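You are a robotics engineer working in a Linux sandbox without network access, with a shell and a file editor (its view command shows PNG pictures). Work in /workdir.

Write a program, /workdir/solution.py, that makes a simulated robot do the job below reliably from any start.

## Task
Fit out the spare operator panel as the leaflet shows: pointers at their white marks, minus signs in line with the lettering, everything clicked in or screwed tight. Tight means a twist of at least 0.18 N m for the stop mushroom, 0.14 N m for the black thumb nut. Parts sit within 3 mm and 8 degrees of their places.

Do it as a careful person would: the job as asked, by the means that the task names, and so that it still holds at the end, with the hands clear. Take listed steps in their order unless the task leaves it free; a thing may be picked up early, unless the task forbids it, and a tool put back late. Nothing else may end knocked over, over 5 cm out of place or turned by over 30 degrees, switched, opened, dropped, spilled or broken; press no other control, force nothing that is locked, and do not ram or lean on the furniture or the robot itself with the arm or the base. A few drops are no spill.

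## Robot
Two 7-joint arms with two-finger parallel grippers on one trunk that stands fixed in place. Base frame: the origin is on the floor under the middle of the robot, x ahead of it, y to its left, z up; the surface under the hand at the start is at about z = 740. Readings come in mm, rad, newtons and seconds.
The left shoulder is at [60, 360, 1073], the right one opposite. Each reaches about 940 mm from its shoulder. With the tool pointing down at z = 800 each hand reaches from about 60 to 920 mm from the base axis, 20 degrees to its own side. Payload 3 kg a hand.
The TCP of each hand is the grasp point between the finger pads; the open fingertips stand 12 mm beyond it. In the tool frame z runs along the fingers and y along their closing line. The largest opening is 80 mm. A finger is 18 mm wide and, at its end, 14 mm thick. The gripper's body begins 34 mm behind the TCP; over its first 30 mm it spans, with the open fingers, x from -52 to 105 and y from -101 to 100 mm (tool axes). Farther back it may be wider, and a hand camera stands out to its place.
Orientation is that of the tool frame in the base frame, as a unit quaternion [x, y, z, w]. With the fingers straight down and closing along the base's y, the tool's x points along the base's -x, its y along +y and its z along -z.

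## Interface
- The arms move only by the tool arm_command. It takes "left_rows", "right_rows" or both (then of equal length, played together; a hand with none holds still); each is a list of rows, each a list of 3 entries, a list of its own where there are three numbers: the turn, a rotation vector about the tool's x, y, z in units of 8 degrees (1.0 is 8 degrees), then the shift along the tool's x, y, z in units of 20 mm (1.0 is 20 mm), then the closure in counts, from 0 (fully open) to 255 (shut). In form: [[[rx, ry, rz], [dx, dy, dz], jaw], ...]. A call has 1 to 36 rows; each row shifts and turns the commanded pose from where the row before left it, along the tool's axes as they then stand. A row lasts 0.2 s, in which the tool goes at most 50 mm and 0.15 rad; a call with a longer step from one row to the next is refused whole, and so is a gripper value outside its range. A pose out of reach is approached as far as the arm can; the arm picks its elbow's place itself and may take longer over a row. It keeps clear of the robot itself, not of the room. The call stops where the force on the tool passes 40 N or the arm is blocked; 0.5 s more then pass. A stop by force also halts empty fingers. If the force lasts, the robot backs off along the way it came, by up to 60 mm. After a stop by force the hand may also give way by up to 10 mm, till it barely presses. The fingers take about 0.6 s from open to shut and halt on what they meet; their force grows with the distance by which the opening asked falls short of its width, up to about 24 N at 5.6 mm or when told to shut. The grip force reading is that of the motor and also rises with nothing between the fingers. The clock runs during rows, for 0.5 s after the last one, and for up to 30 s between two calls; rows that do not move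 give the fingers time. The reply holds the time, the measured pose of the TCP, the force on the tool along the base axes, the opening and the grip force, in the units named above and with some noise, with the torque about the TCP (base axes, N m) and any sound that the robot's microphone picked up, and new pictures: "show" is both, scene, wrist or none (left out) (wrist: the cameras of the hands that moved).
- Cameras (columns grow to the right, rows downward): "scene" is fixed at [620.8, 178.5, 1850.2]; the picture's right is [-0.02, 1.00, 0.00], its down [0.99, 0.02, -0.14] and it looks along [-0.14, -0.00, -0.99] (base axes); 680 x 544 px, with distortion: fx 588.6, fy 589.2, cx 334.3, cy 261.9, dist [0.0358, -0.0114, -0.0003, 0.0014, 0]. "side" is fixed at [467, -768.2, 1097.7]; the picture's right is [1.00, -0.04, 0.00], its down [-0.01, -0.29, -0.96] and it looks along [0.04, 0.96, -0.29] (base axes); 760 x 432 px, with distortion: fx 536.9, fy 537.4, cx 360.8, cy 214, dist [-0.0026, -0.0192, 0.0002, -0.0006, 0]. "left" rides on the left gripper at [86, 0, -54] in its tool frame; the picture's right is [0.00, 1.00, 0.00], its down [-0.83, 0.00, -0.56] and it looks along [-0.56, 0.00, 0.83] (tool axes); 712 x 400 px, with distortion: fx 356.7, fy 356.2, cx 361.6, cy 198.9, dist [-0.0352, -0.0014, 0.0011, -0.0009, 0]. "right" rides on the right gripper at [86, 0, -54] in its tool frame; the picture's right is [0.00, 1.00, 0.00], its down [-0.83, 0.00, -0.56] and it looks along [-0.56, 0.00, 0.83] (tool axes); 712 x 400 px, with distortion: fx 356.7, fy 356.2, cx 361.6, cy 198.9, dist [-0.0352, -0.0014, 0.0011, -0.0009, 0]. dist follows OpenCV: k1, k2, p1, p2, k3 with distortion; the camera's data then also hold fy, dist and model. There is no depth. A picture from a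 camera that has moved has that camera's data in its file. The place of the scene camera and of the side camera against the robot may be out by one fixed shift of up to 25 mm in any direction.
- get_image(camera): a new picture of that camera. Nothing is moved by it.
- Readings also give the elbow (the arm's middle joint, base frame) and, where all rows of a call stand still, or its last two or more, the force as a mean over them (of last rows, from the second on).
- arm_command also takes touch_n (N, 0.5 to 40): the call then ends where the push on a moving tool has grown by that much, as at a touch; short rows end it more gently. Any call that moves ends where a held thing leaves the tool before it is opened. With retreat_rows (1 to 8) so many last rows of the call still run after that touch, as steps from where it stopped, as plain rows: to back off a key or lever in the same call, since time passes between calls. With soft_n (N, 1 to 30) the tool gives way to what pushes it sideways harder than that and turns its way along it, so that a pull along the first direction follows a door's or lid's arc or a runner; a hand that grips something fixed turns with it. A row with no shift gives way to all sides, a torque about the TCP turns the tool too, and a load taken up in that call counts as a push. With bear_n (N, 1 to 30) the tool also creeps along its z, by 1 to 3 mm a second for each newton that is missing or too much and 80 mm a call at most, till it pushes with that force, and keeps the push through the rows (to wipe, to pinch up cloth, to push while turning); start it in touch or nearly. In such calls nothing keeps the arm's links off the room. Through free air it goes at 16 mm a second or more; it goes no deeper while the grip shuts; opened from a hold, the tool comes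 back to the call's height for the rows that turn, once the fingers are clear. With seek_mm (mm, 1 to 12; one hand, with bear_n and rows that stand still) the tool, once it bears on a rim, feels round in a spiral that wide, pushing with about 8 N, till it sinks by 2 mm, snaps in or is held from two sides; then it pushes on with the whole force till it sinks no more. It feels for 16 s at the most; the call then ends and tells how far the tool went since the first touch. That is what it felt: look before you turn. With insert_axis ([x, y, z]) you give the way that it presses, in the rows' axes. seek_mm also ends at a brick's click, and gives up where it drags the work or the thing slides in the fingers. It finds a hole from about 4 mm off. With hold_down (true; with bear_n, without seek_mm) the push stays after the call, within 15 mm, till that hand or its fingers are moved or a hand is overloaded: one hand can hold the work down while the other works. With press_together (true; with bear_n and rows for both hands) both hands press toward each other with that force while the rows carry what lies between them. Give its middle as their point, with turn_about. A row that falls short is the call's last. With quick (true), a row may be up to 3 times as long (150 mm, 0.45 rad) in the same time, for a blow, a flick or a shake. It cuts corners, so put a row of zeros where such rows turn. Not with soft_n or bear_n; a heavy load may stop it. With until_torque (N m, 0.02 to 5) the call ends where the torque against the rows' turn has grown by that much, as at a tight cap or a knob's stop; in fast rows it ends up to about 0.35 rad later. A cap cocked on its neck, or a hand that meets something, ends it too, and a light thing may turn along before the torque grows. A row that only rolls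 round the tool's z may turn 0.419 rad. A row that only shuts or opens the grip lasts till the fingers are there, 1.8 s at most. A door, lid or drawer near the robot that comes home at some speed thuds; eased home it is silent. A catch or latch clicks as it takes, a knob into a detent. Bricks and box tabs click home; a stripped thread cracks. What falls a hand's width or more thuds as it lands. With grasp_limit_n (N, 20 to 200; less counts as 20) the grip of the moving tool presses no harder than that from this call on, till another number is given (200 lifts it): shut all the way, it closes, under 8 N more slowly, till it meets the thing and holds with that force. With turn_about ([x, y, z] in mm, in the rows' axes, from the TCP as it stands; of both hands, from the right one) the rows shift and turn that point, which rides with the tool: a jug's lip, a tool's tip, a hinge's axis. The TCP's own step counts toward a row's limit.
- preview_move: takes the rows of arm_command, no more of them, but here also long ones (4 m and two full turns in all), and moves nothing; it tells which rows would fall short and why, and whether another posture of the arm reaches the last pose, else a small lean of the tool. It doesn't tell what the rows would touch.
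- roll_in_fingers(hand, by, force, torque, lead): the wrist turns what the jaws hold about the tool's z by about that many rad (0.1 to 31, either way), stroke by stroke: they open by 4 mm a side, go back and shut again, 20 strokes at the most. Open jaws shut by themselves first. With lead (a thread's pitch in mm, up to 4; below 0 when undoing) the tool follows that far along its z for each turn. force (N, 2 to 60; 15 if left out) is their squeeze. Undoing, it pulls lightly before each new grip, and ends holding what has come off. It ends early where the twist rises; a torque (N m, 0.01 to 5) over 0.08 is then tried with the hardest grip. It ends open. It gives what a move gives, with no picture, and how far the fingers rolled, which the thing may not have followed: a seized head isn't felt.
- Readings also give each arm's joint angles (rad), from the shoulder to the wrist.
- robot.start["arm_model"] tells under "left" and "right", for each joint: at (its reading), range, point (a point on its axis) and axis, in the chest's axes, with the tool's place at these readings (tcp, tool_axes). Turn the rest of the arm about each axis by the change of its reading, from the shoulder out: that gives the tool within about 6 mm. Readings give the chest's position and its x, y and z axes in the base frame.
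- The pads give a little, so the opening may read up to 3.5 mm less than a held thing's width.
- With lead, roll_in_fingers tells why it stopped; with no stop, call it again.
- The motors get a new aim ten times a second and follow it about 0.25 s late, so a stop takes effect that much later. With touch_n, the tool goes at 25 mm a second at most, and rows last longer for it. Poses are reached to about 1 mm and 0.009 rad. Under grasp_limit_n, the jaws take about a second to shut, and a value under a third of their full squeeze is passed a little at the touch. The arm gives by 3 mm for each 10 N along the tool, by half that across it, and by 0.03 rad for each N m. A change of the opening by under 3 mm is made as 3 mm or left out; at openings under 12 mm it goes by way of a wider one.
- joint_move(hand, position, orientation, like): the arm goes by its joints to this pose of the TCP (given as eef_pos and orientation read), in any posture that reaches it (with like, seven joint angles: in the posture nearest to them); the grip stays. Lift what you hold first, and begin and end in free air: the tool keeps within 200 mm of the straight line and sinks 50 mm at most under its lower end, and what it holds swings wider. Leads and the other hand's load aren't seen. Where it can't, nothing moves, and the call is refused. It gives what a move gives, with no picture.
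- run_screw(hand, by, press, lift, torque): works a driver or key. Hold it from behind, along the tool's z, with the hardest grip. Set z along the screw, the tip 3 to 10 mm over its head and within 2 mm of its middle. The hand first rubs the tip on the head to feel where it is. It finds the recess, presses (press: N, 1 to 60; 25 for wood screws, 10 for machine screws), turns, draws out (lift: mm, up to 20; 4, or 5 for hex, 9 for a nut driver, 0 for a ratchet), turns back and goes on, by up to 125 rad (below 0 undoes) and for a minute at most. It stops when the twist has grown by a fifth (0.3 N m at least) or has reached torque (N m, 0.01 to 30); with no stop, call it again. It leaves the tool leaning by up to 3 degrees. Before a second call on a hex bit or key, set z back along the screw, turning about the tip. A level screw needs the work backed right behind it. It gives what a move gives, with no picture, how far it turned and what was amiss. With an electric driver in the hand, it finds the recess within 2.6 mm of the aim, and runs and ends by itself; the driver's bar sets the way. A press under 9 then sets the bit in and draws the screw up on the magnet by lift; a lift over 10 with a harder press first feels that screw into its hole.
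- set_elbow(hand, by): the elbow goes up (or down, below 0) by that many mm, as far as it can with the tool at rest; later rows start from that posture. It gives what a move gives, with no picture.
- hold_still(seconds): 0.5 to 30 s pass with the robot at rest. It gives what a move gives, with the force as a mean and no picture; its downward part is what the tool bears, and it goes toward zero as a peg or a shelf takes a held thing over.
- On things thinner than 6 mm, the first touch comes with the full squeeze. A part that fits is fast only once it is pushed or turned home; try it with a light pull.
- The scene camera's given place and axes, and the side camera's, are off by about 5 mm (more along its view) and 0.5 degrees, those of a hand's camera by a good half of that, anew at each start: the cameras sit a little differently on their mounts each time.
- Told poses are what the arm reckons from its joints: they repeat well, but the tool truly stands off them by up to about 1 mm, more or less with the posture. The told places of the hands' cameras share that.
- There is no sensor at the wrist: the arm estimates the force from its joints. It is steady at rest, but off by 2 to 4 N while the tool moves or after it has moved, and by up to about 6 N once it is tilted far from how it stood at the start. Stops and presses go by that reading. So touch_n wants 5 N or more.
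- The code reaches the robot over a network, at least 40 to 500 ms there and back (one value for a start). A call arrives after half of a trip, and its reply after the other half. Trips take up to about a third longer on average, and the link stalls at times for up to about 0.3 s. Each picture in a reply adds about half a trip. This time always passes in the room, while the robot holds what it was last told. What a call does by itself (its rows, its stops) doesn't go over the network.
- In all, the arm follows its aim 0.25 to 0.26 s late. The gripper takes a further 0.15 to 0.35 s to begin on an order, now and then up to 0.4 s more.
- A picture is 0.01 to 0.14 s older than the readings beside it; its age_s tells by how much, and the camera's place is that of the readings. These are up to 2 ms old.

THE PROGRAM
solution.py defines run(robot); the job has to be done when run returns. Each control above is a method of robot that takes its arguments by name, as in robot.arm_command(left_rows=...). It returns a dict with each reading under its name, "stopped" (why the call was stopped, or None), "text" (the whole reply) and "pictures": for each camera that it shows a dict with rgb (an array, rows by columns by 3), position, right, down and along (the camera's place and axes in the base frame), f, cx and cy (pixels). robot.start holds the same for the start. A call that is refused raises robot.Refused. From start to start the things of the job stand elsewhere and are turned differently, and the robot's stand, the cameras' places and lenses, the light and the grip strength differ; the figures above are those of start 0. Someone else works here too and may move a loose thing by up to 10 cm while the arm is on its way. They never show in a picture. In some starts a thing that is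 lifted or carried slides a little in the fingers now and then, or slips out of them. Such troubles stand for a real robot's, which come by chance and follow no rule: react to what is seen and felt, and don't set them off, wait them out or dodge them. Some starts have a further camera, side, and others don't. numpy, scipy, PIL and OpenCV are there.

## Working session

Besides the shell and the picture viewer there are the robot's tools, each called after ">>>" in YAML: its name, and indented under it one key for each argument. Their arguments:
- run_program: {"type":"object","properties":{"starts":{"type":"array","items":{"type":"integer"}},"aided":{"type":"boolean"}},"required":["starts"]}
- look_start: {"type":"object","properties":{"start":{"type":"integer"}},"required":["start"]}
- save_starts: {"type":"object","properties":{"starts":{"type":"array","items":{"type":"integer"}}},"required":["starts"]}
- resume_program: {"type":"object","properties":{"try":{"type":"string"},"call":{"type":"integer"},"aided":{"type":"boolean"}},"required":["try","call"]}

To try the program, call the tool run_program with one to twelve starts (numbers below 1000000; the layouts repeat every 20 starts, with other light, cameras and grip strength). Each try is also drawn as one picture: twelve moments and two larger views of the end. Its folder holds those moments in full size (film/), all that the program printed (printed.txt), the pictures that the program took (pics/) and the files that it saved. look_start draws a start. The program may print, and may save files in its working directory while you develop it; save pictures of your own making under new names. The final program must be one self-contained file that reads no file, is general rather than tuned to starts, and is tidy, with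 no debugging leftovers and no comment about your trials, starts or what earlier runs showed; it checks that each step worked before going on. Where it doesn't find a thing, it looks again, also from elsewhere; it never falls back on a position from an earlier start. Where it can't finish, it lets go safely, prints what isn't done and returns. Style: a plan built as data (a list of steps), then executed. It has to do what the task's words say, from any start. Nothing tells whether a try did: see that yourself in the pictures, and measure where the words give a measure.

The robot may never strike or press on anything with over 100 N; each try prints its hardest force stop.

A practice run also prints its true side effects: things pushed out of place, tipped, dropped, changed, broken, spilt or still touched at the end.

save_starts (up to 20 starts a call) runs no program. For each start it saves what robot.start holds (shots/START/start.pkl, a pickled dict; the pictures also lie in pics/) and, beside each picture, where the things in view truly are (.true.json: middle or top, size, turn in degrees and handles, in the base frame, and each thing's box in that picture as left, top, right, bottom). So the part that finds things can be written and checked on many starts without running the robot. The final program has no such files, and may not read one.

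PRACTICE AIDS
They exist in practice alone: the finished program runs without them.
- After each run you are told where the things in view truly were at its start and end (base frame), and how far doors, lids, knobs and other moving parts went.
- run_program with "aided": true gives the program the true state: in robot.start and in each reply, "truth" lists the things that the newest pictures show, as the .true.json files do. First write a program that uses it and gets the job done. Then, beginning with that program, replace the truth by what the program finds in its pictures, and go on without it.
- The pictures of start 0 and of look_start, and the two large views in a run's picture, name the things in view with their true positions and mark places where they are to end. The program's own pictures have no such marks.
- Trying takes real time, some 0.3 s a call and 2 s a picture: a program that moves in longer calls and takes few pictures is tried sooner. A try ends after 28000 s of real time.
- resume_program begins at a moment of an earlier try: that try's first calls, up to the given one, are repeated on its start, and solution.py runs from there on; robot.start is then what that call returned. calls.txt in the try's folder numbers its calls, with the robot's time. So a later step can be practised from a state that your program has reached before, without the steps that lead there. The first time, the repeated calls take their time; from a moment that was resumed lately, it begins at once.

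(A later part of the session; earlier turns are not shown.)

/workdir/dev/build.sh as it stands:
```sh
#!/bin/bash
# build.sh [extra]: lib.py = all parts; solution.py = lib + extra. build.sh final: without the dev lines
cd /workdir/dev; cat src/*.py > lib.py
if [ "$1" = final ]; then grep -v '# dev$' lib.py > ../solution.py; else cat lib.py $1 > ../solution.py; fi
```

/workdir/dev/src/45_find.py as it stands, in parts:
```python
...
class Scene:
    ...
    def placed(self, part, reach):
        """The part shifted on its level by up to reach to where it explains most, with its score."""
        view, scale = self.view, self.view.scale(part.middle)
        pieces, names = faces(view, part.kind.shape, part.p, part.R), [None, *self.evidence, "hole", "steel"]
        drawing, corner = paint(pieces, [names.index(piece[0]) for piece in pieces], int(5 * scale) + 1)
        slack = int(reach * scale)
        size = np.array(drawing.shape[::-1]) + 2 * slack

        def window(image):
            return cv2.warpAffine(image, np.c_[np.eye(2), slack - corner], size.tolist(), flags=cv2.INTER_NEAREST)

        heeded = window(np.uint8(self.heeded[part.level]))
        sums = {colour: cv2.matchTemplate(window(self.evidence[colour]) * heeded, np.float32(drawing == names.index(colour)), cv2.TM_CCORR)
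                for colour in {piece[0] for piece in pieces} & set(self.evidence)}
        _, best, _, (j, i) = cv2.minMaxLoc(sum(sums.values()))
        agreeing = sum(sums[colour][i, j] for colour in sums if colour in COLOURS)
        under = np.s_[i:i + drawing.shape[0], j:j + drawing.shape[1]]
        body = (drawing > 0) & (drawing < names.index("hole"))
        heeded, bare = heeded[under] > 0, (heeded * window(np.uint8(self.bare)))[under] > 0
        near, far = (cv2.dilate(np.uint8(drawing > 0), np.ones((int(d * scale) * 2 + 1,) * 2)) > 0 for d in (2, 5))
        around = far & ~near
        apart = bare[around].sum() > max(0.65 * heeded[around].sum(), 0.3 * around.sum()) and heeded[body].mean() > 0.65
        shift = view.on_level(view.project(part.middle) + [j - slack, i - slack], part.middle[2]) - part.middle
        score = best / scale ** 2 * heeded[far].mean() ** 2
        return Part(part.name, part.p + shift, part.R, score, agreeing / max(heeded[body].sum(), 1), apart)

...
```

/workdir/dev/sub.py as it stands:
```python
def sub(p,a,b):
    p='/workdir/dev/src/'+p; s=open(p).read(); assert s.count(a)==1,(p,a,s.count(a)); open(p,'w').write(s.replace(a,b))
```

```bash
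cd /workdir/dev; cat src/60_arm.py src/65_plan.py
```

```text
# ---------------------------------------------------------------- the arms

RESTING = np.array([0.2, 0.0, 0.0, 2.1, 0.0, 1.0, 0.0])
STIFFNESS = 2.4  # N for each mm that the arm is asked to go beyond what it meets


class Trouble(Exception):
    """Something didn't work out, but another attempt may."""


class Stuck(Exception):
    """The job can't go on."""


class Chain:
    """An arm's joints, to tell ahead which poses it reaches and with how much to spare."""

    def __init__(self, model, chest, calibration):
        self.at, self.limits = np.array(model["at"], float), np.array(model["range"], float)
        self.points, axes = calibration.local(np.add(model["point"], chest), np.transpose(model["axis"]))
        self.tcp, self.tool = calibration.local(np.add(model["tcp"], chest), np.transpose(model["tool_axes"]))
        self.axes = axes.T
        self.limits[2] = -1.3, 1.3                          # the elbow stays up,
        self.limits[3, 0], self.limits[5, 0] = 0.55, 0.05  # and neither it nor the wrist gets straight

    def forward(self, joints):
        R, shift, axes, points = np.eye(3), np.zeros(3), [], []
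        for axis, point, angle in zip(self.axes, self.points, joints - self.at):
            axes.append(R @ axis)
            points.append(R @ point + shift)
            R = R @ cv2.Rodrigues(axis * angle)[0]
            shift = points[-1] - R @ point
        return R @ self.tcp + shift, R @ self.tool, np.array(axes), np.array(points)

    def solve(self, p, R):
        """The joint angles for a pose in the usual posture, elbow up, and the least margin to a joint's end."""
        joints, (low, high) = RESTING.copy(), self.limits.T
        joints[6] = np.radians(heading((self.forward(joints)[1].T @ R)[:, 0])) * np.sign(self.axes[6] @ self.tool[:, 2])
        for _ in range(25):
            at, axes_now, axes, points = self.forward(joints)
            error = np.r_[(p - at) / 300, cv2.Rodrigues(R @ axes_now.T)[0][:, 0]]
            jacobian = np.c_[np.cross(axes, at - points) / 300, axes].T
            pull = -0.3 * joints * [0, 0, 1, 0, 0.3, 0, 0]
            step = pull + jacobian.T @ np.linalg.solve(jacobian @ jacobian.T + 0.002 * np.eye(6), error - jacobian @ pull)
            joints += step / max(1, abs(step).max() / 0.5)
            joints[:6] = np.clip(joints, low, high)[:6]
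            if abs(error).max() < 0.003:
                break
        joints[6] = wrapped(joints[6] - self.limits[6].mean(), 2 * np.pi) + self.limits[6].mean()
        margin = np.minimum(joints - low, high - joints).min()
        return joints, margin if abs(error).max() < 0.01 else -1.0

    def sweep(self, joints, p, R):
        """The poses that the tool passes when the joints go straight from these angles to a pose."""
        return [self.forward(angles)[:2] for angles in np.linspace(joints, self.solve(p, R)[0], 9)]


class Arm:
    def __init__(self, robot, side):
        self.robot, self.side, self.sign = robot, side, 1 if side == "left" else -1
        self.jaw, self.reply = 0, robot.start
        self.clicked = False            # a part was heard to snap in, and not to pop out again
        self.hold, self.grip = None, 0  # the held part in the tool's frame, and the opening on it
        self.troubled = []              # poses at which something went wrong
        self.adopt(Calibration(np.zeros(6), ROUGH_PANEL))

    def adopt(self, calibration):
        self.calibration = calibration
        self.chain = Chain(self.robot.start["arm_model"][self.side], self.robot.start["chest position"], calibration)
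        self.read(self.reply)

    def read(self, reply):
        self.reply = reply
        p, quaternion, self.force, self.joints = (np.array(reply[f"{self.side}_{name}"], float) for name in
                                                  ("eef_pos", "orientation", "contact_force", "joint angles"))
        self.p, self.R = self.calibration.local(p, Rotation.from_quat(quaternion).as_matrix())
        self.opening, self.squeeze = reply[f"{self.side}_width"], reply[f"{self.side}_finger_force"]
        heard = "".join(line for line in reply["text"].splitlines() if line.startswith("heard"))
        if "snap" in heard or "pop" in heard:
            self.clicked = heard.rfind("snap") > heard.rfind("pop")
        if heard: note("   ", heard)  # dev

    @property
    def held(self):
        return Part(self.hold.name, self.p + self.R @ self.hold.p, self.R @ self.hold.R)

    def bearing(self, p):
        return heading(p - self.chain.points[0])

    def across(self, p):
        """How far points lie beyond the robot's middle, on the other arm's side."""
        return -self.sign * (p[..., 1] + self.calibration.origin[1])

    def margin(self, p, R):
        return self.chain.solve(p, R)[1]

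    def strain(self, p, R):
        """A cost for how hard the pose and the space above it are to reach, and for trouble met near it."""
        margin = self.margin(p, R)
        margin = min(margin, self.margin(p + 100 * UP, R)) if margin > 0.05 else margin
        wrist = p - 200 * R[:, 2]
        crossing = max(self.across(wrist) - 80, 0) / np.clip(wrist[0] - self.chain.points[0, 0] - 320, 25, 200)
        troubles = sum(np.hypot(*(p - at)[:2]) < 30 and np.trace(axes.T @ R) > 2.9 for at, axes in self.troubled)
        return 0.08 / margin + crossing + 2 * troubles if margin > 0.05 else np.inf

    def is_at(self, p, R, mm, degrees):
        return np.linalg.norm(p - self.p) < mm and np.linalg.norm(turn_of(self.R.T @ R)) < degrees

    def is_wound(self):
        """Whether the joints have drifted from the usual posture."""
        joints, margin = self.chain.solve(self.p, self.R)
        return margin > 0 and abs(joints - self.joints).max() > 0.45

    def way(self, p, R, start=None, step=45):
        """The poses of a straight move. In a long one the tool turns the way that its joints allow."""
        start = self.p if start is None else start
        between = [] if self.is_at(np.r_[p[:2], self.p[2]], R, 150, 12) else self.chain.sweep(self.joints, p, R)[1:-1]
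        keys = Rotation.from_matrix([self.R, *(axes for _, axes in between), R])
        turning = np.degrees((keys[:-1].inv() * keys[1:]).magnitude().max()) * (len(keys) - 1)
        shares = np.linspace(0, 1, 1 + int(np.ceil(max(np.linalg.norm(p - start) / step, turning / 8.2, 1))))
        return list(zip(start + np.outer(shares, p - start), Slerp(np.linspace(0, 1, len(keys)), keys)(shares).as_matrix()))

    def play(self, rows, **options):
        """Run rows; gives why they were stopped, or None."""
        for first in range(0, len(rows), 36):
            self.read(self.robot.arm_command(**{f"{self.side}_rows": rows[first:first + 36]}, **options))
            if self.reply["stopped"]:
                if "as much as was asked" not in self.reply["stopped"] and "it sank" not in self.reply["stopped"]: note("   STOPPED:", self.reply["stopped"][:130], self.p, self.force)  # dev
                break
        if "out of reach" in self.reply["text"]: note("   ", [l for l in self.reply["text"].splitlines() if "out of reach" in l][0][:200], self.joints)  # dev
        return self.reply["stopped"]

    def still(self, rows):
        return [[[0, 0, 0], [0, 0, 0], self.jaw]] * rows

    def move(self, p, R=None, step=45, rest=0, **options):
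        poses = self.way(p, self.R if R is None else R, step=step)
        rows = [[(turn_of(a.T @ b) / 8).tolist(), (a.T @ (to - at) / 20).tolist(), self.jaw]
                for (at, a), (to, b) in zip(poses, poses[1:])]
        return self.play(rows + self.still(rest), **options)

    def rise(self, by, **options):
        return self.move(self.p + by * UP, **options)

    def feel(self, p, R, step, touch, slack):
        """Move till within slack of a pose, or till a touch is felt twice at one place; tells whether it got there."""
        for _ in range(4):
            before = self.p
            self.move(p, R, step=step, rest=1, touch_n=touch)
            if np.linalg.norm(self.p - p) < slack or np.linalg.norm(self.p - before) < 2:
                break
        return np.linalg.norm(self.p - p) < slack

    def settle(self, p, R):
        """Go to a pose close by and make up for what the arm falls short."""
        for _ in range(3):
            if not self.is_at(p, R, 0.35, 0.4):
                self.move(p, R, step=25, rest=1)

    def repose(self, p, R):
        """Go to a pose by the joints, into the usual posture, if the robot finds a way."""
        position, axes = self.calibration.base(p, R)
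        before = self.joints  # dev
        try:
            self.read(self.robot.joint_move(hand=self.side, position=position.tolist(), like=self.chain.solve(p, R)[0].tolist(),
                                            orientation=Rotation.from_matrix(axes).as_quat().tolist()))
            note("   reposed", self.p, before, self.joints)  # dev
        except self.robot.Refused as refusal:
            print(f"The {self.side} arm keeps its posture: {refusal}")
            note("   REFUSED", p, self.joints, self.chain.solve(p, R))  # dev

    def push(self, force, z):
        """Press down with about that force, on something that holds the TCP at height z."""
        self.rise(z - self.p[2] - (force - max(self.force[2], 0)) / STIFFNESS, step=1.5, rest=2)

    def seek(self):
        self.play(self.still(3), bear_n=10, seek_mm=4, insert_axis=(-self.R[2]).tolist())

    def roll(self, by, **options):
        """Turn what lies between the fingers; gives how far, and whether it got tight."""
        self.read(self.robot.roll_in_fingers(hand=self.side, by=by, force=15, **options))
        self.open_to(self.opening + 1)
        note("   roll", self.p, [l[:150] for l in self.reply["text"].splitlines() if not l.startswith(("left_", "right_", "chest", "time"))])  # dev
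        return self.reply["fingers rolled"], "rose to the torque" in self.reply["text"]

    def open_to(self, width):
        """Set the opening that the next rows ask for."""
        self.jaw = int(np.clip(255 * (1 - width / 80), 0, 255))

    def set_fingers(self, width):
        self.open_to(width)
        if self.play(self.still(3)):  # the fingertips rub on something
            self.rise(1, rest=3)

    def release(self, width):
        """Open the fingers till they are free."""
        for extra in (0, 0, 4, 8):
            self.set_fingers(width + extra)
            if self.squeeze < 8 and self.opening > min(width, 80) - 2.5:
                break
            note("   not free", self.opening, width, self.squeeze)  # dev
        self.hold = None

    def look(self):
        reply = self.robot.get_image(camera=self.side)
        self.truth = reply.get("truth")  # dev
        return View(reply["pictures"][self.side], self.opening, self.calibration)



# ---------------------------------------------------------------- room for the hand

def shell(half, *profile):
    """Points 6 mm apart on a surface that runs along y and has this profile in x and z."""
    line = np.vstack([np.linspace(a, b, int(np.hypot(*np.subtract(a, b)) / 6) + 2) for a, b in zip(profile, profile[1:])])
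    return np.array([(x, y, z) for x, z in line for y in np.linspace(-half, half, half // 3 + 2)])


FINGER = np.vstack([spread((-9, -3, 3, 9), (0, 7, 14), (12, 4)), spread((-9, 0, 9), (16,), (-6,)),
                    spread((-10, 0, 10), (22,), (-14,)), spread((-10, 0, 10), (28,), (-22,))])
HAND_BODY = np.vstack([  # the palm, the bracket behind it, the camera and the wrist, with some room to spare
    shell(103, (-33, -85), (-33, -57), (-19.5, -32), (19.5, -32), (33, -57), (33, -85)),
    shell(20, (-54, -77), (-54, -41), (-30, -41)), shell(24, (68, -43), (99, -43), (112, -63)),
    *[ring(58, z, n=16) for z in (-100, -150, -200)]])
LOAD = np.vstack([ring(29, 14, n=8), ring(15, 28, n=8)])  # what a held part may take up
COLUMNS, DEPTHS = np.arange(-640, 641, 8), np.arange(120, 420, 4)
LEAFLET_LEAN, CARTON_TOP = 0.56, TABLE + 90


def hand_points(opening):
    finger = FINGER + [0, opening / 2, 0]
    return np.vstack([finger, finger * [1, -1, 1], HAND_BODY])


class Room:
    """What the hand has to keep clear of."""

    def __init__(self):
        self.loose, self.fitted = [], []
        self.free = np.zeros((len(DEPTHS), len(COLUMNS)), bool)
        self.brown = self.free.copy()
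        self.front, self.leaning = np.full(len(COLUMNS), DEPTHS[0]), np.zeros(len(COLUMNS), bool)

    def map_back(self, scene):
        """Note how far back the table is clear, and whether the leaning leaflet or a carton ends it."""
        cells = spread(DEPTHS, COLUMNS, (TABLE,)).reshape(*self.free.shape, 3)
        rgb, shown = scene.view.sample(scene.rgb, cells), scene.view.shows(cells)
        self.free |= shown & table_coloured(rgb)
        self.brown |= shown & (rgb[..., 0] > 1.35 * rgb[..., 2])
        taken = ~self.free
        for part in self.loose:
            taken &= np.hypot(*np.moveaxis(cells - part.middle, 2, 0)[:2]) > part.kind.radius + 18

        def share_behind(mask):
            return cv2.blur(np.float32(mask), (3, 12), anchor=(1, 0), borderType=cv2.BORDER_REPLICATE)

        starts = taken & (share_behind(taken) > 0.6)
        starts[-1] = True
        first = starts.argmax(0)
        self.front = minimum_filter1d(DEPTHS[first], 3)
        self.leaning = share_behind(self.brown)[first, np.arange(len(first))] < 0.2

    def gaps(self, points, but=None):
        """The least distance of the points from each thing in the room, except the part given."""
        solids = np.array([(x, y, r, z) for x, y, r, z in POSTS]
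                          + [(*part.middle[:2], np.hypot(*(part.points - part.middle)[:, :2].T).max(), part.points[:, 2].max())
                             for part in self.loose + self.fitted if part is not but])
        low = points[points[:, 2] <= max(solids[:, 3].max(), points[:, 2].min()) + 25]
        aside = np.hypot(low[:, :1] - solids[:, 0], low[:, 1:2] - solids[:, 1]) - solids[:, 2]
        blocks = [np.maximum((abs(low[:, :2]) - half).max(1), low[:, 2] - top).min()
                  for half, top in ((PANEL_HALF, 0), (FEET_HALF, TABLE + 5))]
        column = np.clip(np.round((points[:, 1] - COLUMNS[0]) / 8).astype(int), 0, len(COLUMNS) - 1)
        setback = np.where(self.leaning[column], LEAFLET_LEAN * (points[:, 2] - TABLE), 200 * (points[:, 2] > CARTON_TOP))
        return np.r_[np.maximum(aside, low[:, 2:] - solids[:, 3]).min(0), blocks, points[:, 2].min() - TABLE,
                     (self.front[column] + setback - points[:, 0]).min() - 4]

    def clearance(self, p, R):
        """How far the open hand, with what it may hold, keeps from everything."""
        return self.gaps(np.vstack([hand_points(80), LOAD]) @ R.T + p).min()

    def crowding(self, p, R, opening, level, but):
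        """A cost for how near the hand comes to things; infinite where it may touch one."""
        points = hand_points(opening) @ R.T + p
        tips = np.s_[:2 * len(FINGER), 2]
        points[tips] = np.maximum(points[tips], level + 7)  # the fingertips are meant to come near their level
        gaps = self.gaps(points, but)
        return np.inf if gaps.min() < 1.5 else 3 * np.exp(-gaps / 3).sum()

    def rests(self, arm, part):
        """The part, the same way up, at a few roomy places on the table that the arm reaches with ease."""
        spots = spread(range(-300, 101, 25), range(-425, 426, 25), (TABLE + 10,))
        room = np.array([np.delete(self.gaps(spot[None], part), -2).min() for spot in spots])
        reach = np.hypot(*(spots - arm.chain.points[0])[:, :2].T)
        merit = np.minimum(room, 130) - 0.4 * np.maximum(abs(reach - 540) - 60, 0) - 0.05 * abs(spots[:, 1])
        merit -= np.maximum(arm.across(spots) - 40, 0)
        chosen = []
        for spot in spots[np.argsort(-merit), :2]:
            if len(chosen) < 3 and all(np.hypot(*(spot - other)) > 60 for other in chosen):
                chosen.append(spot)
        return [resting(part.name, xy, yawed(yaw) @ part.R, TABLE) for xy in chosen for yaw in range(0, 360, 30)]


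# ---------------------------------------------------------------- choosing grasps

PICK_PLAY, RELEASE_PLAY = 9, 6  # how much wider than a part the fingers open
TURNING_SPOTS = [(-3, 143), (-9, -146)]  # at the panel's ends, where a tipped hand has room below it


@dataclass(eq=False)
class Grasp:
    p: np.ndarray
    R: np.ndarray
    width: float
    doubt: float = 0  # a cost for being shallow or askew
    askew: bool = False


@dataclass(eq=False)
class Place:
    p: np.ndarray
    R: np.ndarray
    goal: Part    # where the part is to be
    short: float  # by how much the fingertips keep it from getting there


@dataclass(eq=False)
class Move:
    """One transfer of a part."""
    cost: float
    arm: Arm
    part: Part
    grasp: Grasp
    place: Place
    seats: bool


def lowest_tcp(R, level):
    """The height at which the fingertips just clear the level."""
    return level + 1.8 + 12 * abs(R[2, 2]) + 9 * abs(R[2, 0]) + 25 * abs(R[2, 1])


def pitch_of(R):
    return np.degrees(np.arccos(np.clip(-R[2, 2], -1, 1)))


def grasps(part, rough):
    """The ways to take a part from above with the jaws level; rough ones may leave it turned in the jaws."""
    kind, axis, points = part.kind, part.R[:, 2], part.points
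    lying = abs(axis[2]) < 0.8
    facing = heading(axis if lying else part.R[:, 0])
    for yaw in range(0, 360, 15):
        askew = abs(wrapped(yaw, 90)) if lying or kind.square else 0
        line = tool_axes(facing + yaw)[:, 1]
        across = (points - part.middle) @ line
        width, point = np.ptp(across), part.middle + line * (across.max() + across.min()) / 2
        if askew and not rough:
            continue
        if lying and yaw % 180 == 0:
            width, point = kind.width, part.p + axis * kind.waist
        elif axis[2] > 0.8:
            width, point = width if askew else kind.width, part.p + axis * kind.grip
        for pitch, lift in product(range(-45, 31, 5) if rough else range(-40, 31, 10), np.arange(0, 11 if rough else 6, 2.5)):
            R = tool_axes(facing + yaw, pitch)
            z = max(point[2], lowest_tcp(R, part.level)) + lift
            if not lift or z < (point[2] + 10 if lying else points[:, 2].max() + 7):
                yield Grasp(np.r_[point[:2], z], R, width, lift / 5 + askew / 10, askew > 0)


def spun(part, step=15):
    """The part turned about the vertical in all the ways that leave it looking the same."""
    return [Part(part.name, part.p, yawed(yaw) @ part.R) for yaw in range(0, 360, part.kind.period or step)]


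def tipped(part, grasp, spots, lean):
    """The part tipped about the jaws' line to within lean of its next resting attitude on the way to upright."""
    wanted = (part.kind.side if part.tilt > 140 else 0) + lean
    tips = [turn(grasp.R[:, 1] * sign * (part.tilt - wanted)) @ part.R for sign in (1, -1)]
    return [resting(part.name, xy, yawed(yaw - heading(grasp.R[:, 1])) @ R, 0 if over_panel(np.array(xy)) else TABLE)
            for R in tips if abs(R[2, 2] - np.cos(np.radians(wanted))) < 0.05 for xy in spots for yaw in range(0, 360, 15)]


class Planner:
    """Weighs grasps and places for one arm and one part by room, reach and lean of the hand."""

    def __init__(self, room, arm, part):
        self.room, self.arm, self.part, self.known = room, arm, part, {}

    def cost(self, p, R, opening, level, limit):
        """What a pose of the hand costs; only worked out in full if that is less than the limit."""
        cost = pitch_of(R) / 25 if pitch_of(R) < 79 else np.inf
        for term, work_out in (("room", lambda: self.room.crowding(p, R, opening, level, self.part)),
                               ("reach", lambda: self.arm.strain(p, R))):
            if cost >= limit:
                return np.inf
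            key = (term, np.r_[p * 2, R.ravel() * 100, opening].astype(int).tobytes())
                self.known[key] = work_out()
            cost += self.known[key]
        return cost

    def place(self, grasp, held, goals, limit=np.inf):
        """The best of the goals for a part that lies as held does in this grasp: cost and place."""
        best = limit, None
        for goal in goals:
            motion = goal.R @ held.R.T
            p, R = goal.p + motion @ (grasp.p - held.p), motion @ grasp.R
            level = max(goal.level, goal.points[:, 2].min())
            short = max(0, lowest_tcp(R, level) - 0.5 - p[2])
            if short < 4.5:
                p, cost = p + UP * short, short / 2 + (3 - np.trace(motion)) / 10 + np.linalg.norm(p - grasp.p) / 1000
                cost += self.cost(p, R, grasp.width + RELEASE_PLAY, level, best[0] - cost)
                if cost < best[0]:
                    best = cost, Place(p, R, goal, short)
        return best

    def transfer(self, part, goals, limit, seats=False, rough=False):
        """The best move of the part, lying thus, to one of its goals; None if none costs less than the limit."""
        def detour(grasp):
            return grasp.doubt + (3 - np.trace(self.arm.R.T @ grasp.R)) / 12 + np.linalg.norm(grasp.p - self.arm.p) / 1000

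        best = None
        for grasp in sorted(grasps(part, rough), key=lambda grasp: detour(grasp) + pitch_of(grasp.R) / 25):
            cost = detour(grasp)
            cost += self.cost(grasp.p, grasp.R, grasp.width + PICK_PLAY, part.level, limit - cost)
            if cost < limit:
                more, place = self.place(grasp, part, goals(grasp), limit - cost)
                if place:
                    best, limit = Move(cost + more, self.arm, part, grasp, place, seats), cost + more - 0.1
        return best

    def onward(self, part, step, limit):
        """Seat the part if it is upright, else tip it up."""
        if part.tilt < 30:
            return self.transfer(part, lambda grasp: spun(step.home), limit, seats=True)
        return self.transfer(part, lambda grasp: tipped(part, grasp, TURNING_SPOTS, 0), limit)

    def aside(self, step, planners):
        """Move the part to a clear spot from which it is easy to go on."""
        rests = self.room.rests(self.arm, self.part)
        while move := self.transfer(self.part, lambda grasp: rests, 20, rough=True):
            rest = move.place.goal
            if any(planner.onward(rest, step, 8) for planner in planners):
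                return replace(move, cost=move.cost + 8)
            rests.remove(rest)
        return None


def cheapest(moves):
    return min(filter(None, moves), key=lambda move: move.cost, default=None)


def choose(room, arms, part, step):
    """The next move for a part: onward if that is easy, else first aside; None if there is no way."""
    planners = [Planner(room, arm, part) for arm in arms]
    move = cheapest(planner.onward(part, step, 16) for planner in planners)
    if move and move.cost < 10:
        return move
    return cheapest([move] + [planner.aside(step, planners) for planner in planners])
```

```bash
cd /workdir/dev; cat src/70_job.py
```

```text
# ---------------------------------------------------------------- the job

CRUISE = 80  # the TCP's least height for moves across
# Views of the panel: place along it, swivel of the hand, distance, pitch. The last three are spares.
PANEL_VIEWS = [(0, 0, 260, -28), (90, 0, 200, 0), (-80, 0, 200, 0), (-30, -70, 190, 0), (30, -140, 190, 0),
               (30, 75, 190, 0), (0, 35, 230, -10), (0, -35, 230, -10), (0, -100, 230, 0)]
# Views of one side of the table: x, y, yaw, pitch.
SURVEY = [(100, 250, 0, -15), (-160, 250, 0, -25), (-130, 60, 0, -20), (60, 430, 0, -15)]
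SEARCH = [(0, 60, 0, -10), (110, 40, 60, 0), (-90, 200, -90, -10), (120, 260, 90, -10), (-200, 430, 30, -15), (130, 500, 0, 0)]


class Job:
    def __init__(self, robot):
        self.arms = [Arm(robot, side) for side in ("left", "right")]
        self.room = Room()
        self.astray = set()  # names of parts that may lie any way up
        self.mirages = []    # sightings that came to nothing
        self.active = None   # the arm that is over the work
        self.move = None     # the transfer under way

    @property
    def todo(self):
        return [step for step in PLAN if step.home not in self.room.fitted]

    # ------------------------------------------------------------ getting about

    def travel(self, arm, p, R):
        """Take the hand to a pose and feel its way down. One arm at a time is over the work."""
        if self.active not in (None, arm):
            self.park(self.active)
        self.active = arm
        if not arm.is_at(np.r_[p[:2], arm.p[2]], R, 6, 12):
            self.cross(arm, p, R)
        if not arm.is_at(p, R, 2, 1) and not arm.feel(p, R, 25, 15, 5):
            raise Trouble("the hand didn't get down to its place")

    def cross(self, arm, p, R):
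        """Go up and across to above a pose, at a height where the hand is clear of everything."""
        for height in range(CRUISE, 261, 20):
            start, end = np.r_[arm.p[:2], max(height, arm.p[2])], np.r_[p[:2], max(height, p[2])]
            if all(self.room.clearance(*pose) > 6 for pose in arm.way(end, R, start, step=25)):
                break
        for pose in (start, arm.R), (end, R):
            if not arm.is_at(*pose, 2, 1) and arm.move(*pose):
                raise Trouble("the hand was stopped on its way")
        if arm.is_wound() or not arm.is_at(end, R, 8, 4):
            for _ in range(3):
                if min(self.room.clearance(*pose) for pose in arm.chain.sweep(arm.joints, end, R)) < 25:
                    end = end + 50 * UP
                    arm.rise(50)
            arm.repose(end, R)
        if not arm.is_at(np.r_[p[:2], arm.p[2]], R, 8, 4):
            raise Trouble(f"the {arm.side} arm didn't reach its place")

    def park(self, arm):
        self.active = None
        with suppress(Trouble):
            self.travel(arm, *arm.calibration.local(np.array([350, 540 * arm.sign, 1070]), tool_axes(30 * arm.sign)))
        self.active = None

    def view_of(self, arm, target, distance, yaw, pitch):
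        """Look at a point from as near to that direction as the arm gets."""
        poses = [looking_at(np.array(target, float), distance, yaw, pitch + extra) for extra in range(0, 31, 5)]
        arm.open_to(80)
        with suppress(Trouble):
            self.travel(arm, *next((pose for pose in poses if arm.margin(*pose) > 0.1), poses[0]))
        return arm.look()

    # ------------------------------------------------------------ looking

    def measure_panel(self):
        """Views of the holes from several sides tell each arm the panel's pose and how its camera sits."""
        for arm in self.arms:
            self.park(arm)
        for arm, y in zip(self.arms * 2, (30, -30, 250, -250)):
            score, middle, yaw = find_panel(self.view_of(arm, (0, y, 0), 420, 0, -18))
            if score > 0.38:
                break
        else:
            raise Stuck("the panel wasn't found")
        rough = Calibration(np.zeros(6), ROUGH_PANEL + middle, yaw)
        for each in sorted(self.arms, key=lambda each: each is not arm):
            each.adopt(rough)
            views, misfit = [], np.inf
            for along, swivel, distance, pitch in PANEL_VIEWS:
                target = np.array([-5, along * each.sign, 0])
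                views.append(self.view_of(each, target, distance, each.bearing(target) + swivel * each.sign, pitch))
                if len(views) >= 6:
                    calibration, misfit = calibrate(views, rough)
                    if misfit < 0.35:
                        break
            else:
                raise Stuck(f"the {each.side} arm couldn't measure the panel")
            note("calibrated", each.side, calibration.origin, "%.2f %.2f" % (calibration.yaw, misfit), len(views))  # dev
            each.adopt(calibration)

    def spot(self, view):
        """Read a view: its scene, and the parts still to be fitted that it shows."""
        scene = Scene(view, self.room.fitted)
        return scene, scene.find(dict.fromkeys(step.name for step in self.todo), self.astray)

    def take_stock(self, view):
        """Add what a view from afar shows to the known loose parts."""
        scene, seen = self.spot(view)
        seen = [part for part in seen if not any(part.name == other.name and overlap(part, other) for other in self.mirages)]
        self.room.loose = distinct(seen + self.room.loose, [step.name for step in self.todo])
        return scene

    def survey(self, stations, until=None):
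        """Look over the table; with until, only till a part of that name is known."""
        scenes = []
        for arm, (x, y, yaw, pitch) in product(sorted(self.arms, key=lambda arm: arm is not self.active), stations):
            if any(part.name == until for part in self.room.loose):
                break
            note("   survey", arm.side, x, y, until) if until else None  # dev
            scenes.append(self.take_stock(self.view_of(arm, (x, y * arm.sign, TABLE), 410, yaw * arm.sign, pitch)))
        return scenes

    def nearest(self, step):
        """The loose part for a step; looks again, and from elsewhere, if none is known."""
        for search, stations in enumerate((SURVEY, SEARCH, SURVEY + SEARCH)):
            if search == 1:
                self.astray.add(step.name)
            if search == 2:
                self.mirages.clear()
            self.survey(stations, step.name)
            parts = [part for part in self.room.loose if part.name == step.name]
            if parts:
                return min(parts, key=lambda part: np.linalg.norm(part.p - step.home.p) - 9 * part.level - 500 * part.match)
        raise Stuck(f"no {step.name} was found")

    def sight(self, arm, part):
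        """Look at a part from close by and measure how it lies; None if it isn't there."""
        view = arm.look()
        scene, seen = self.spot(view)
        seen = sorted((other for other in seen if view.shows(other.points, 12).all()), key=lambda other: -other.match)
        known = [other for other in self.room.loose if other is not part and not scene.lacks(other)
                 and not any(other.name == new.name and overlap(other, new) for new in seen)]
        for new in seen:
            if not any(in_line(view, new, other) for other in known + self.room.fitted):
                known.append(new)
        self.room.loose = known
        found = min((other for other in known if other in seen and other.name == part.name),
                    key=lambda other: np.linalg.norm(other.p - part.p), default=None)
        if found is None:
            note("   sight: not there", part.middle)  # dev
            self.mirages.append(part)
            return None
        known.remove(found)
        known.append(measured(view, found)[0])
        keep("sight", arm, view, known[-1])  # dev
        note("   sight", known[-1].middle, "tilt %.0f match %.2f n %d" % (found.tilt, found.match, len(known)), against_truth(arm, known[-1]))  # dev
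        return known[-1]

    def agreement(self, view, part):
        """Fit a part to a close view: the part as seen, and how well its edges and colours agree, up to 2."""
        seen, share = measured(view, part)
        match = Scene(view, self.room.fitted, part.p[:2]).placed(seen, 1).match
        note("   agree", seen.p - part.p, "turn %.1f share %.2f match %.2f" % (turn_of(seen.R @ part.R.T)[2], share, match), against_truth(self.active, seen))  # dev
        return seen, share + match if np.linalg.norm(seen.p - part.p) < 4 else 0

    # ------------------------------------------------------------ taking

    def size_up(self, step):
        """Find the part, choose a move and go over it, till a close look bears the choice out."""
        part = None
        for _ in range(6):
            checked = part is not None
            part = part or self.nearest(step)
            self.move = checked and choose(self.room, [self.active], part, step) or choose(self.room, self.arms, part, step)
            if self.move is None:
                note("   no way", part.middle, part.tilt, part.match)  # dev
                self.room.loose.remove(part)
                self.mirages.append(part)
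                raise Trouble(f"there is no way to take the {part.name}")
            arm, grasp = self.move.arm, self.move.grasp
            note("  move", arm.side, part.middle, "cost %.1f yaw %.0f pitch %.0f w %.0f doubt %.1f -> %s pitch %.0f" % (self.move.cost, heading(grasp.R[:, 1]) - 90, -np.degrees(np.arcsin(grasp.R[2, 0])), grasp.width, grasp.doubt, self.move.place.goal.p, pitch_of(self.move.place.R)))  # dev
            back = grasp.R[:2, 2] * (CRUISE - grasp.p[2]) / grasp.R[2, 2]
            over = max((np.r_[grasp.p[:2] + share * back, CRUISE] for share in (1, 0.5, 0)),
                       key=lambda p: min(arm.margin(p, grasp.R), 0.15))
            if checked and arm is self.active and arm.is_at(over, grasp.R, 60, 25):
                return
            arm.open_to(grasp.width + PICK_PLAY + 20)
            self.travel(arm, over, grasp.R)
            part = self.sight(arm, part)
        raise Trouble(f"the {step.name} couldn't be made out")

    def take(self, move):
        """Grip the part, by one more look from just above it."""
        arm, part, grasp = move.arm, move.part, move.grasp
        clear = UP * (lowest_tcp(grasp.R, part.points[:, 2].max() + 5) - grasp.p[2])
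        arm.open_to(grasp.width + PICK_PLAY)
        self.travel(arm, grasp.p + clear, grasp.R)
        arm.set_fingers(grasp.width + PICK_PLAY)
        arm.settle(grasp.p + clear, grasp.R)
        view = arm.look()
        keep("near", arm, view, part)  # dev
        seen, agreement = self.agreement(view, part)
        if agreement < 0.7:
            raise Trouble(f"the {part.name} isn't where it was")
        motion = seen.R @ part.R.T
        p, R = seen.p + motion @ (grasp.p - part.p), motion @ grasp.R
        arm.settle(p + clear, R)
        if not arm.feel(p, R, 4, 9, 2.5):
            raise Trouble(f"the fingers met something on their way to the {part.name}")
        arm.set_fingers(0)
        note("   grip", arm.p - p, "w %.1f of %.1f" % (arm.opening, grasp.width), arm.force, arm.squeeze)  # dev
        if not (part.kind.width if grasp.askew else grasp.width) - 3.5 < arm.opening < grasp.width + 1.5:
            arm.release(grasp.width + PICK_PLAY)
            raise Trouble(f"the {part.name} wasn't gripped as meant")
        self.room.loose.remove(part)
        centred = seen.p + arm.R[:, 1] * ((arm.p - p) @ arm.R[:, 1])
        arm.hold, arm.grip = Part(part.name, (centred - arm.p) @ arm.R, arm.R.T @ seen.R), arm.opening

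    def check_grip(self, arm):
        if arm.opening < 0.5 * arm.grip:
            raise Trouble(f"the {arm.hold.name} slipped out of the fingers")

    def check_hold(self, arm):
        """Make sure that the part is still in the fingers, and see where it lies in them now."""
        self.check_grip(arm)
        view, held = arm.look(), arm.held
        leeway = np.c_[np.array([3 * held.R[:, 2], 1.5 * arm.R[:, 1]]), np.zeros((2, 3))]
        p, R, share = fit_edges(view, held.kind, held.p, held.R, leeway, (12, 8, 6, 4, 3, 2, 2, 1.5))
        keep("hold", arm, view, held)  # dev
        note("   hold", (Part(held.name, p, R).middle - held.middle) @ arm.R, turn_of(R @ held.R.T) @ arm.R, "share %.2f w %.1f" % (share, arm.opening), against_truth(arm, held, arm.R))  # dev
        if share > 0.4:
            arm.hold = Part(held.name, (p - arm.p) @ arm.R, arm.R.T @ R)

    # ------------------------------------------------------------ putting down

    def bring(self, arm, goals, above):
        """Carry the held part to so far above the best of its goals; gives the place."""
        for look in (True, False):
            place = Planner(self.room, arm, None).place(Grasp(arm.p, arm.R, arm.grip), arm.held, goals)[1]
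            if place is None:
                raise Trouble(f"the {arm.hold.name} can't be put down as it is held")
            hover = place.p + UP * (above - place.short)
            self.travel(arm, hover, place.R)
            arm.settle(hover, place.R)
            if look:
                self.check_hold(arm)
                goals = [place.goal]
        return place

    def let_go(self, arm):
        for _ in range(2):
            if arm.force[2] > 4:
                arm.rise(arm.force[2] / STIFFNESS - 0.5)
        arm.release(arm.opening + 1 + RELEASE_PLAY)

    def set_down(self, arm, goals):
        place = self.bring(arm, goals, 8)
        arm.feel(place.p - UP * 2.5, place.R, 1.5, 7, 4.5)
        note("   down", arm.p - place.p, arm.force, "short %.1f" % place.short)  # dev
        self.let_go(arm)
        arm.move(arm.p - arm.R[:, 2] * 30 * (pitch_of(arm.R) > 45) + UP * 4, step=10)
        self.room.loose.append(replace(place.goal, score=1, match=1))
        self.astray.add(place.goal.name)

    def insert(self, arm, step):
        """Bring the held part into its hole or onto its post, feeling for it where it meets the rim."""
        place = self.bring(arm, spun(step.home), step.mouth - step.seat + 8)
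        entered = min(step.rest + 3, (step.rest + step.mouth) / 2)
        arm.feel(place.p + UP * max(step.rest - step.seat - place.short - 0.7, -0.7), place.R, 2.5, 8, entered - step.rest + 0.7)
        note("   in", arm.p - place.p, arm.force, "underside %.1f short %.1f" % (arm.held.p[2], place.short))  # dev
        for _ in range(2):
            self.check_grip(arm)
            if arm.held.p[2] > entered + place.short and not arm.clicked:
                arm.seek()
                note("   seek", arm.p - place.p, arm.force, arm.reply["stopped"][25:70] if arm.reply["stopped"] else None)  # dev
        if arm.held.p[2] > entered + place.short and not arm.clicked:
            raise Trouble(f"the {step.name} didn't go in")
        return place

    def lay(self, arm, step):
        self.insert(arm, step)
        self.let_go(arm)

    def click(self, arm, step):
        """Push the part in till it snaps: first as it is held, then from above with the shut fingers."""
        arm.clicked = False
        place = self.insert(arm, step)
        for force in (step.effort, step.effort + 5):
            if not arm.clicked:
                arm.push(force, place.p[2])
                note("   push", arm.p - place.p, arm.force, arm.clicked)  # dev
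        self.let_go(arm)
        if not arm.clicked:
            self.press(arm, step)
        if not arm.clicked:
            self.take_back(step, replace(step.home, p=np.r_[step.xy, step.seat + 1]), "didn't click")

    def press(self, arm, step):
        top, planner = step.home.p + UP * (step.home.kind.height + 12), Planner(self.room, arm, None)
        R = min((tool_axes(yaw) for yaw in range(0, 360, 15)), key=lambda R: planner.cost(top, R, 0, top[2] - 12, np.inf))
        arm.rise(top[2] + 20 - arm.p[2])
        self.travel(arm, top + UP * 20, R)
        arm.set_fingers(0)
        arm.settle(top + UP * 20, R)
        arm.feel(top, R, 2.5, 8, 4)
        for force in (step.effort + 4, step.effort + 10):
            if not arm.clicked:
                arm.push(force, top[2])
                note("   press", arm.p - top, arm.force, arm.clicked)  # dev
        arm.rise(35)

    def screw(self, arm, step):
        """Turn the part down its thread, a turn at a time, till it is tight."""
        self.lay(arm, step)
        xy, thread, rolled = (arm.p[:2] + step.xy) / 2, (step.rest - step.seat) / step.lead * 2 * np.pi, 0

        def turn_by(angle, **options):
            underside = np.interp(rolled, (0, thread), (step.rest, step.seat))
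            arm.settle(np.r_[xy, underside + step.home.kind.grip], turn(swing(arm.R[:, 2], -UP)) @ arm.R)
            return arm.roll(angle, lead=np.sign(angle) * step.lead, **options)

        for _ in range(int(thread / 6.3) + 5):
            angle, tight = turn_by(6.3, torque=step.effort)
            rolled += angle
            if tight and rolled > thread - 7:
                return
            if tight:
                break
        for rolled in np.arange(min(rolled, thread), -1, -6.3):
            turn_by(-6.3, torque=2 * step.effort)
        arm.release(step.home.kind.width + PICK_PLAY)
        self.take_back(step, replace(step.home, p=np.r_[step.xy, step.rest]), "didn't run down its thread")

    # ------------------------------------------------------------ checking and mending

    def check_home(self, step, view):
        """Make sure that a part sits in its place, turned as it should be; looks from elsewhere if in doubt."""
        arm, home = self.active, step.home
        keep("home", arm, view, home)  # dev
        seen, agreement = self.agreement(view, home)
        for swivel in (50, -50):
            if agreement < 0.6:
                view = self.view_of(arm, home.middle, 170, arm.bearing(home.p) + swivel, 0)
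                seen, agreement = self.agreement(view, home)
        if agreement < 0.3:
            raise Trouble(f"the {step.name} isn't in its place")
        if home.kind.period == 180:
            scene = Scene(view, self.room.fitted, home.p[:2])
            seen = max((seen, replace(seen, R=yawed(90) @ seen.R)), key=lambda part: scene.placed(part, 1).score)
        if abs(wrapped(heading(seen.R[:, 0]) - step.yaw, home.kind.period or 360)) > (45 if home.kind.square else 5.5):
            self.take_back(step, seen, "is turned the wrong way")

    def take_back(self, step, part, fault):
        """Pull a part that sits wrongly off its place, so that it is put aside and fitted anew."""
        self.room.fitted = [other for other in self.room.fitted if other is not step.home]
        self.room.loose.append(part)
        self.move = Planner(self.room, self.active, part).onward(part, step, 30)
        if self.move:
            self.take(self.move)
            self.active.rise(16, step=2)
        raise Trouble(f"the {step.name} {fault}")

    def recover(self, step, trouble):
        """After trouble: mind where it was met, and put aside what is held or look where it fell."""
        print(f"Trying again: {trouble}.")
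        note("TROUBLE", trouble)  # dev
        arm, move = self.active, self.move
        self.astray.add(step.name)
        self.room.fitted = [other for other in self.room.fitted if other is not step.home]
        for _ in range(3):
            if move:
                move.arm.troubled += [(move.grasp.p, move.grasp.R), (move.place.p, move.place.R)]
            if arm is None or arm.hold is None:
                return
            arm.set_fingers(0)
            if arm.opening < 0.5 * arm.grip:
                arm.hold = None
                self.take_stock(self.view_of(arm, (*arm.p[:2], TABLE), 330, arm.bearing(arm.p), -20))
                return
            with suppress(Trouble):
                self.set_down(arm, self.room.rests(arm, move.part))
                return
        raise Stuck(f"the {step.name} couldn't be put aside")

    # ------------------------------------------------------------ the steps

    def fit(self, step):
        """Move the step's part on till it is seated and seen to be home."""
        for _ in range(6):
            self.size_up(step)
            arm = self.move.arm
            self.take(self.move)
            if self.move.seats:
                {"click": self.click, "lay": self.lay, "screw": self.screw}[step.means](arm, step)
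                arm.rise(CRUISE - arm.p[2])
                self.check_home(step, arm.look())
                self.room.fitted.append(step.home)
                return
            self.set_down(arm, [self.move.place.goal])
        raise Trouble(f"the {step.name} couldn't be stood upright")

    def see_to(self, step):
        for _ in range(10):
            note("STEP", step.name, step.xy, "attempt", _, "t", max(arm.reply["time"] for arm in self.arms))  # dev
            try:
                return self.fit(step)
            except Trouble as trouble:
                self.recover(step, trouble)
        raise Stuck(f"the {step.name} couldn't be fitted")

    def look_over(self):
        """Check once more each part that no other covers."""
        view = None
        for step in sorted({step.xy: step for step in PLAN}.values(), key=lambda step: step.xy[1]):
            if view is None or not view.shows(step.home.points, 50).all():
                view = self.view_of(self.active, step.home.middle + [0, 40, 0], 210, 0, -20)
            note("LOOK", step.name)  # dev
            try:
                self.check_home(step, view)
            except Trouble as trouble:
                self.recover(step, trouble)
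                self.see_to(step)
                view = None

    def carry_out(self):
        self.measure_panel()
        for scene in self.survey(SURVEY):
            self.room.map_back(scene)
        note("survey", len(self.room.loose), "parts")  # dev
        for step in PLAN:
            self.see_to(step)
        self.look_over()

    def stand_down(self):
        """Lower anything that is still held till it rests, let go and take the hand clear."""
        arm = self.active
        if arm and arm.hold:
            arm.feel(np.r_[arm.p[:2], lowest_tcp(arm.R, TABLE)], arm.R, 5, 8, 1)
            self.let_go(arm)
        if arm:
            self.park(arm)


def run(robot):
    job = Job(robot)
    try:
        job.carry_out()
    except (Stuck, robot.Refused) as reason:
        print(f"Stopped: {reason}.")
    job.stand_down()
    print("Not done: " + ", ".join(step.name for step in job.todo) if job.todo else "The panel is fitted out.")
```

```bash
cd /workdir/dev; cat sub.py drops.py dv.py x_drop.py; python - <<'E'
from sub import sub
sub('45_find.py', "and heeded[body].mean() > 0.65", "and heeded[body].sum() > 0.65 * body.sum()")
E
./build.sh; tail -3 ../solution.py
```

```text
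def sub(p,a,b):
    p='/workdir/dev/src/'+p; s=open(p).read(); assert s.count(a)==1,(p,a,s.count(a)); open(p,'w').write(s.replace(a,b))
from dv import *
def drops(prefix='023'):
    """each: run, name, far, obliques, truth dict, estimated part"""
    for run in runs(prefix):
        K=list(kept(run))
        for i,k in enumerate(K):
            if k.tag!='far': continue
            name=k.part.name; ob=[]
            for j in K[i+1:i+4]:
                if j.tag!='oblique': break
                ob.append(j)
            T=[t for t in k.truth or [] if NAME.get(t['name'],t['name'].replace('lamp ','').replace('push ',''))==name]
            o=np.r_[(k.c.origin[:2]+[5,0]).round(-1)-[5,0],786]
            ref=ob[0].part.middle if ob else k.part.middle
            for t in T: t['at']=np.array(t['centre'])-o
            t=min(T,key=lambda t:np.linalg.norm(t['at']-ref),default=None)
            if ob and t and np.linalg.norm(t['at']-ref)>15: t=None
            yield run,name,k,ob,t
from lib import *
import pickle,time,glob,json,sys,os
from PIL import Image
np.set_printoptions(suppress=True,linewidth=200,precision=2)
def loadpic(path):
    path=path.replace('.png','')
    d=json.load(open(path+'.json')); d['rgb']=np.array(Image.open(path+'.png').convert('RGB')); return d
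def grid(ims,cols,path='/tmp/m.png'):
    h=max(m.shape[0] for m in ims); w=max(m.shape[1] for m in ims)
    ims=[np.pad(m,((0,h-m.shape[0]),(0,w-m.shape[1]),(0,0))) for m in ims]
    while len(ims)%cols: ims.append(ims[0]*0)
    Image.fromarray(np.vstack([np.hstack(ims[i:i+cols]) for i in range(0,len(ims),cols)])).save(path)
NAME={'hand feed wheel':'hand wheel','pointer knob':'knob','white plus keycap':'plus keycap','yellow minus keycap':'minus keycap'}
def true_part(t,cal):
    n=NAME.get(t['name'],t['name'].replace('lamp ','').replace('push ',''))
    R=yawed(t['yaw']+(90 if n=='knob' else 0))
    if 'lens' in n: R=yawed(t['yaw']+90)@turn([0,94,0])
    p=np.array(t['centre'])-R[:,2]*t['size'][2]/2-((cal.origin+[5,0,0]).round(-1)-[5,0,0])*[1,1,0]-[0,0,786]
    return Part(n,p,R)
def datasets(only=None):
    for f in sorted(glob.glob('/workdir/runs/01[456]_start*/data.pkl'),key=lambda f:int(f.split('start')[1].split('/')[0])%20):
        s=int(f.split('start')[1].split('/')[0])
        if s in (22,28) or (only and s%20 not in only): continue
        d=pickle.load(open(f,'rb')); d['start']=s; d['dir']=f[:-8]; d['C']={}
        for side in ('left','right'):
            c=Calibration(*d['cal'][side]); c.origin=c.origin-[5,0,0]; top=np.mgrid[-80:81:4,-160:161:4,0:1][...,0].T
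            V=[View(loadpic(f),80,c) for f in sorted(glob.glob(d['dir']+'pics/*%s.png'%side))[2:6]]
            c.grey=np.median(np.vstack([v.sample(v.rgb,top)[v.shows(top)] for v in V]),0); d['C'][side]=c
        d['truth']=[true_part(t,c) for t in json.load(open('/workdir/shots/%d/pics/000_scene.true.json'%(s%20)))['things']]
        d['V']=[View(p,w,d['C'][side]) for side,p,w in d['views']]
        yield d
def crop(v,part,size=100,outline=True,text=''):
    c=v.project(part.middle); sc=size/(70*v.scale(part.middle))
    M=np.array([[sc,0,size/2-c[0]*sc],[0,sc,size/2-c[1]*sc]]); m=cv2.warpAffine(v.rgb,M,(size,size),flags=cv2.INTER_CUBIC)
    m=(255*(m/255.)**0.75).astype(np.uint8)
    if outline:
        P,_,_=model_edges(v,part.kind.shape,part.p,part.R)
        for q in v.project(P)@M[:,:2].T+M[:,2]: cv2.circle(m,(int(q[0]*16),int(q[1]*16)),6,(0,255,0),-1,cv2.LINE_AA,4)
    for i,t in enumerate(text.split('\n')): cv2.putText(m,t,(1,9+10*i),0,0.33,(255,255,0),1)
    return m
def kept(run):
    """yield tag, view, part, truth, time for a run folder"""
    metas={}
    for f in glob.glob('/workdir/runs/%s/pics/*.json'%run):
        if 'true' in f: continue
        metas.setdefault(tuple(np.round(json.load(open(f))['position'],1)),[]).append(f[:-5])
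    used={}
    for tag,side,pos,w,c,name,p,R,truth,t in pickle.load(open('/workdir/runs/%s/kept.pkl'%run,'rb')):
        k=tuple(np.round(pos,1)); fs=sorted(metas.get(k,[]))
        if not fs: continue
        i=used.get(k,0); used[k]=i+1; f=fs[min(i,len(fs)-1)]
        c=Calibration(*c)
        if int(run[:3])<23: c.origin=c.origin-[5,0,0]; p=p+[5,0,0]
        yield Kept(tag,f,w,c,Part(name,p,R),truth,t,run)
class Kept:
    def __init__(s,tag,f,w,c,part,truth,t,run): s.tag,s.f,s.w,s.c,s.part,s.truth,s.t,s.run=tag,f,w,c,part,truth,t,run
    @cached_property
    def view(s): return View(loadpic(s.f),s.w,s.c)
    @property
    def true(s):
        T=[true_part(t,s.c) for t in s.truth or []]; T=[t for t in T if t.name==s.part.name]
        return min(T,key=lambda t:np.linalg.norm(t.p-s.part.p),default=None)
def runs(prefix): return sorted(os.path.basename(f) for f in glob.glob('/workdir/runs/%s_start*'%prefix) if os.path.exists(f+'/kept.pkl'))


def run(robot):
    job = Job(robot); rng = np.random.default_rng(int(robot.start["left_eef_pos"][0] * 10))
    job.measure_panel()
    for scene in job.survey(SURVEY):
        job.room.map_back(scene)
    for part in list(job.room.loose):
        note("STEP", part.name)
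        try:
            job.move = None
            for arm in sorted(job.arms, key=lambda a: a.across(part.middle)):
                job.move = job.move or Planner(job.room, arm, part).transfer(part, lambda g: [part], 6)
            if not job.move: note("no way"); continue
            arm, grasp = job.move.arm, job.move.grasp
            job.take(job.move)
            arm.rise(CRUISE - arm.p[2] - rng.uniform(0, 40))
            way = np.r_[rng.normal(0, 1, 2), 0]; way /= np.linalg.norm(way)
            arm.move(arm.p, turn(rng.normal(0, 4, 3)) @ arm.R)
            arm.open_to(80); arm.hold = None
            arm.move(arm.p + way * 30 * rng.uniform(0.2, 1), step=8, rest=8)
            view = job.view_of(arm, (*arm.p[:2], TABLE), 330, arm.bearing(arm.p), -20)
            keep("far", arm, view, part)
            found = [f for f in Scene(view).find([part.name], [part.name]) if not any(overlap(f, o) for o in job.room.loose)]
            if not found: note("lost"); continue
            new = min(found, key=lambda f: np.linalg.norm(f.p - part.p))
            job.room.loose.append(new)
            note("   dropped", part.middle, new.middle, "%.0f" % new.tilt, against_truth(arm, new))
            for swivel in (0, -75, 75):
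                view = job.view_of(arm, new.middle, 215 if new.level else 180, arm.bearing(new.p) + swivel, 0)
                keep("oblique", arm, view, new)
        except Trouble as trouble:
            note("TROUBLE", trouble)
            if job.active.hold: job.active.release(80)
        print(f"Stopped: {reason}.")
    job.stand_down()
    print("Not done: " + ", ".join(step.name for step in job.todo) if job.todo else "The panel is fitted out.")
```

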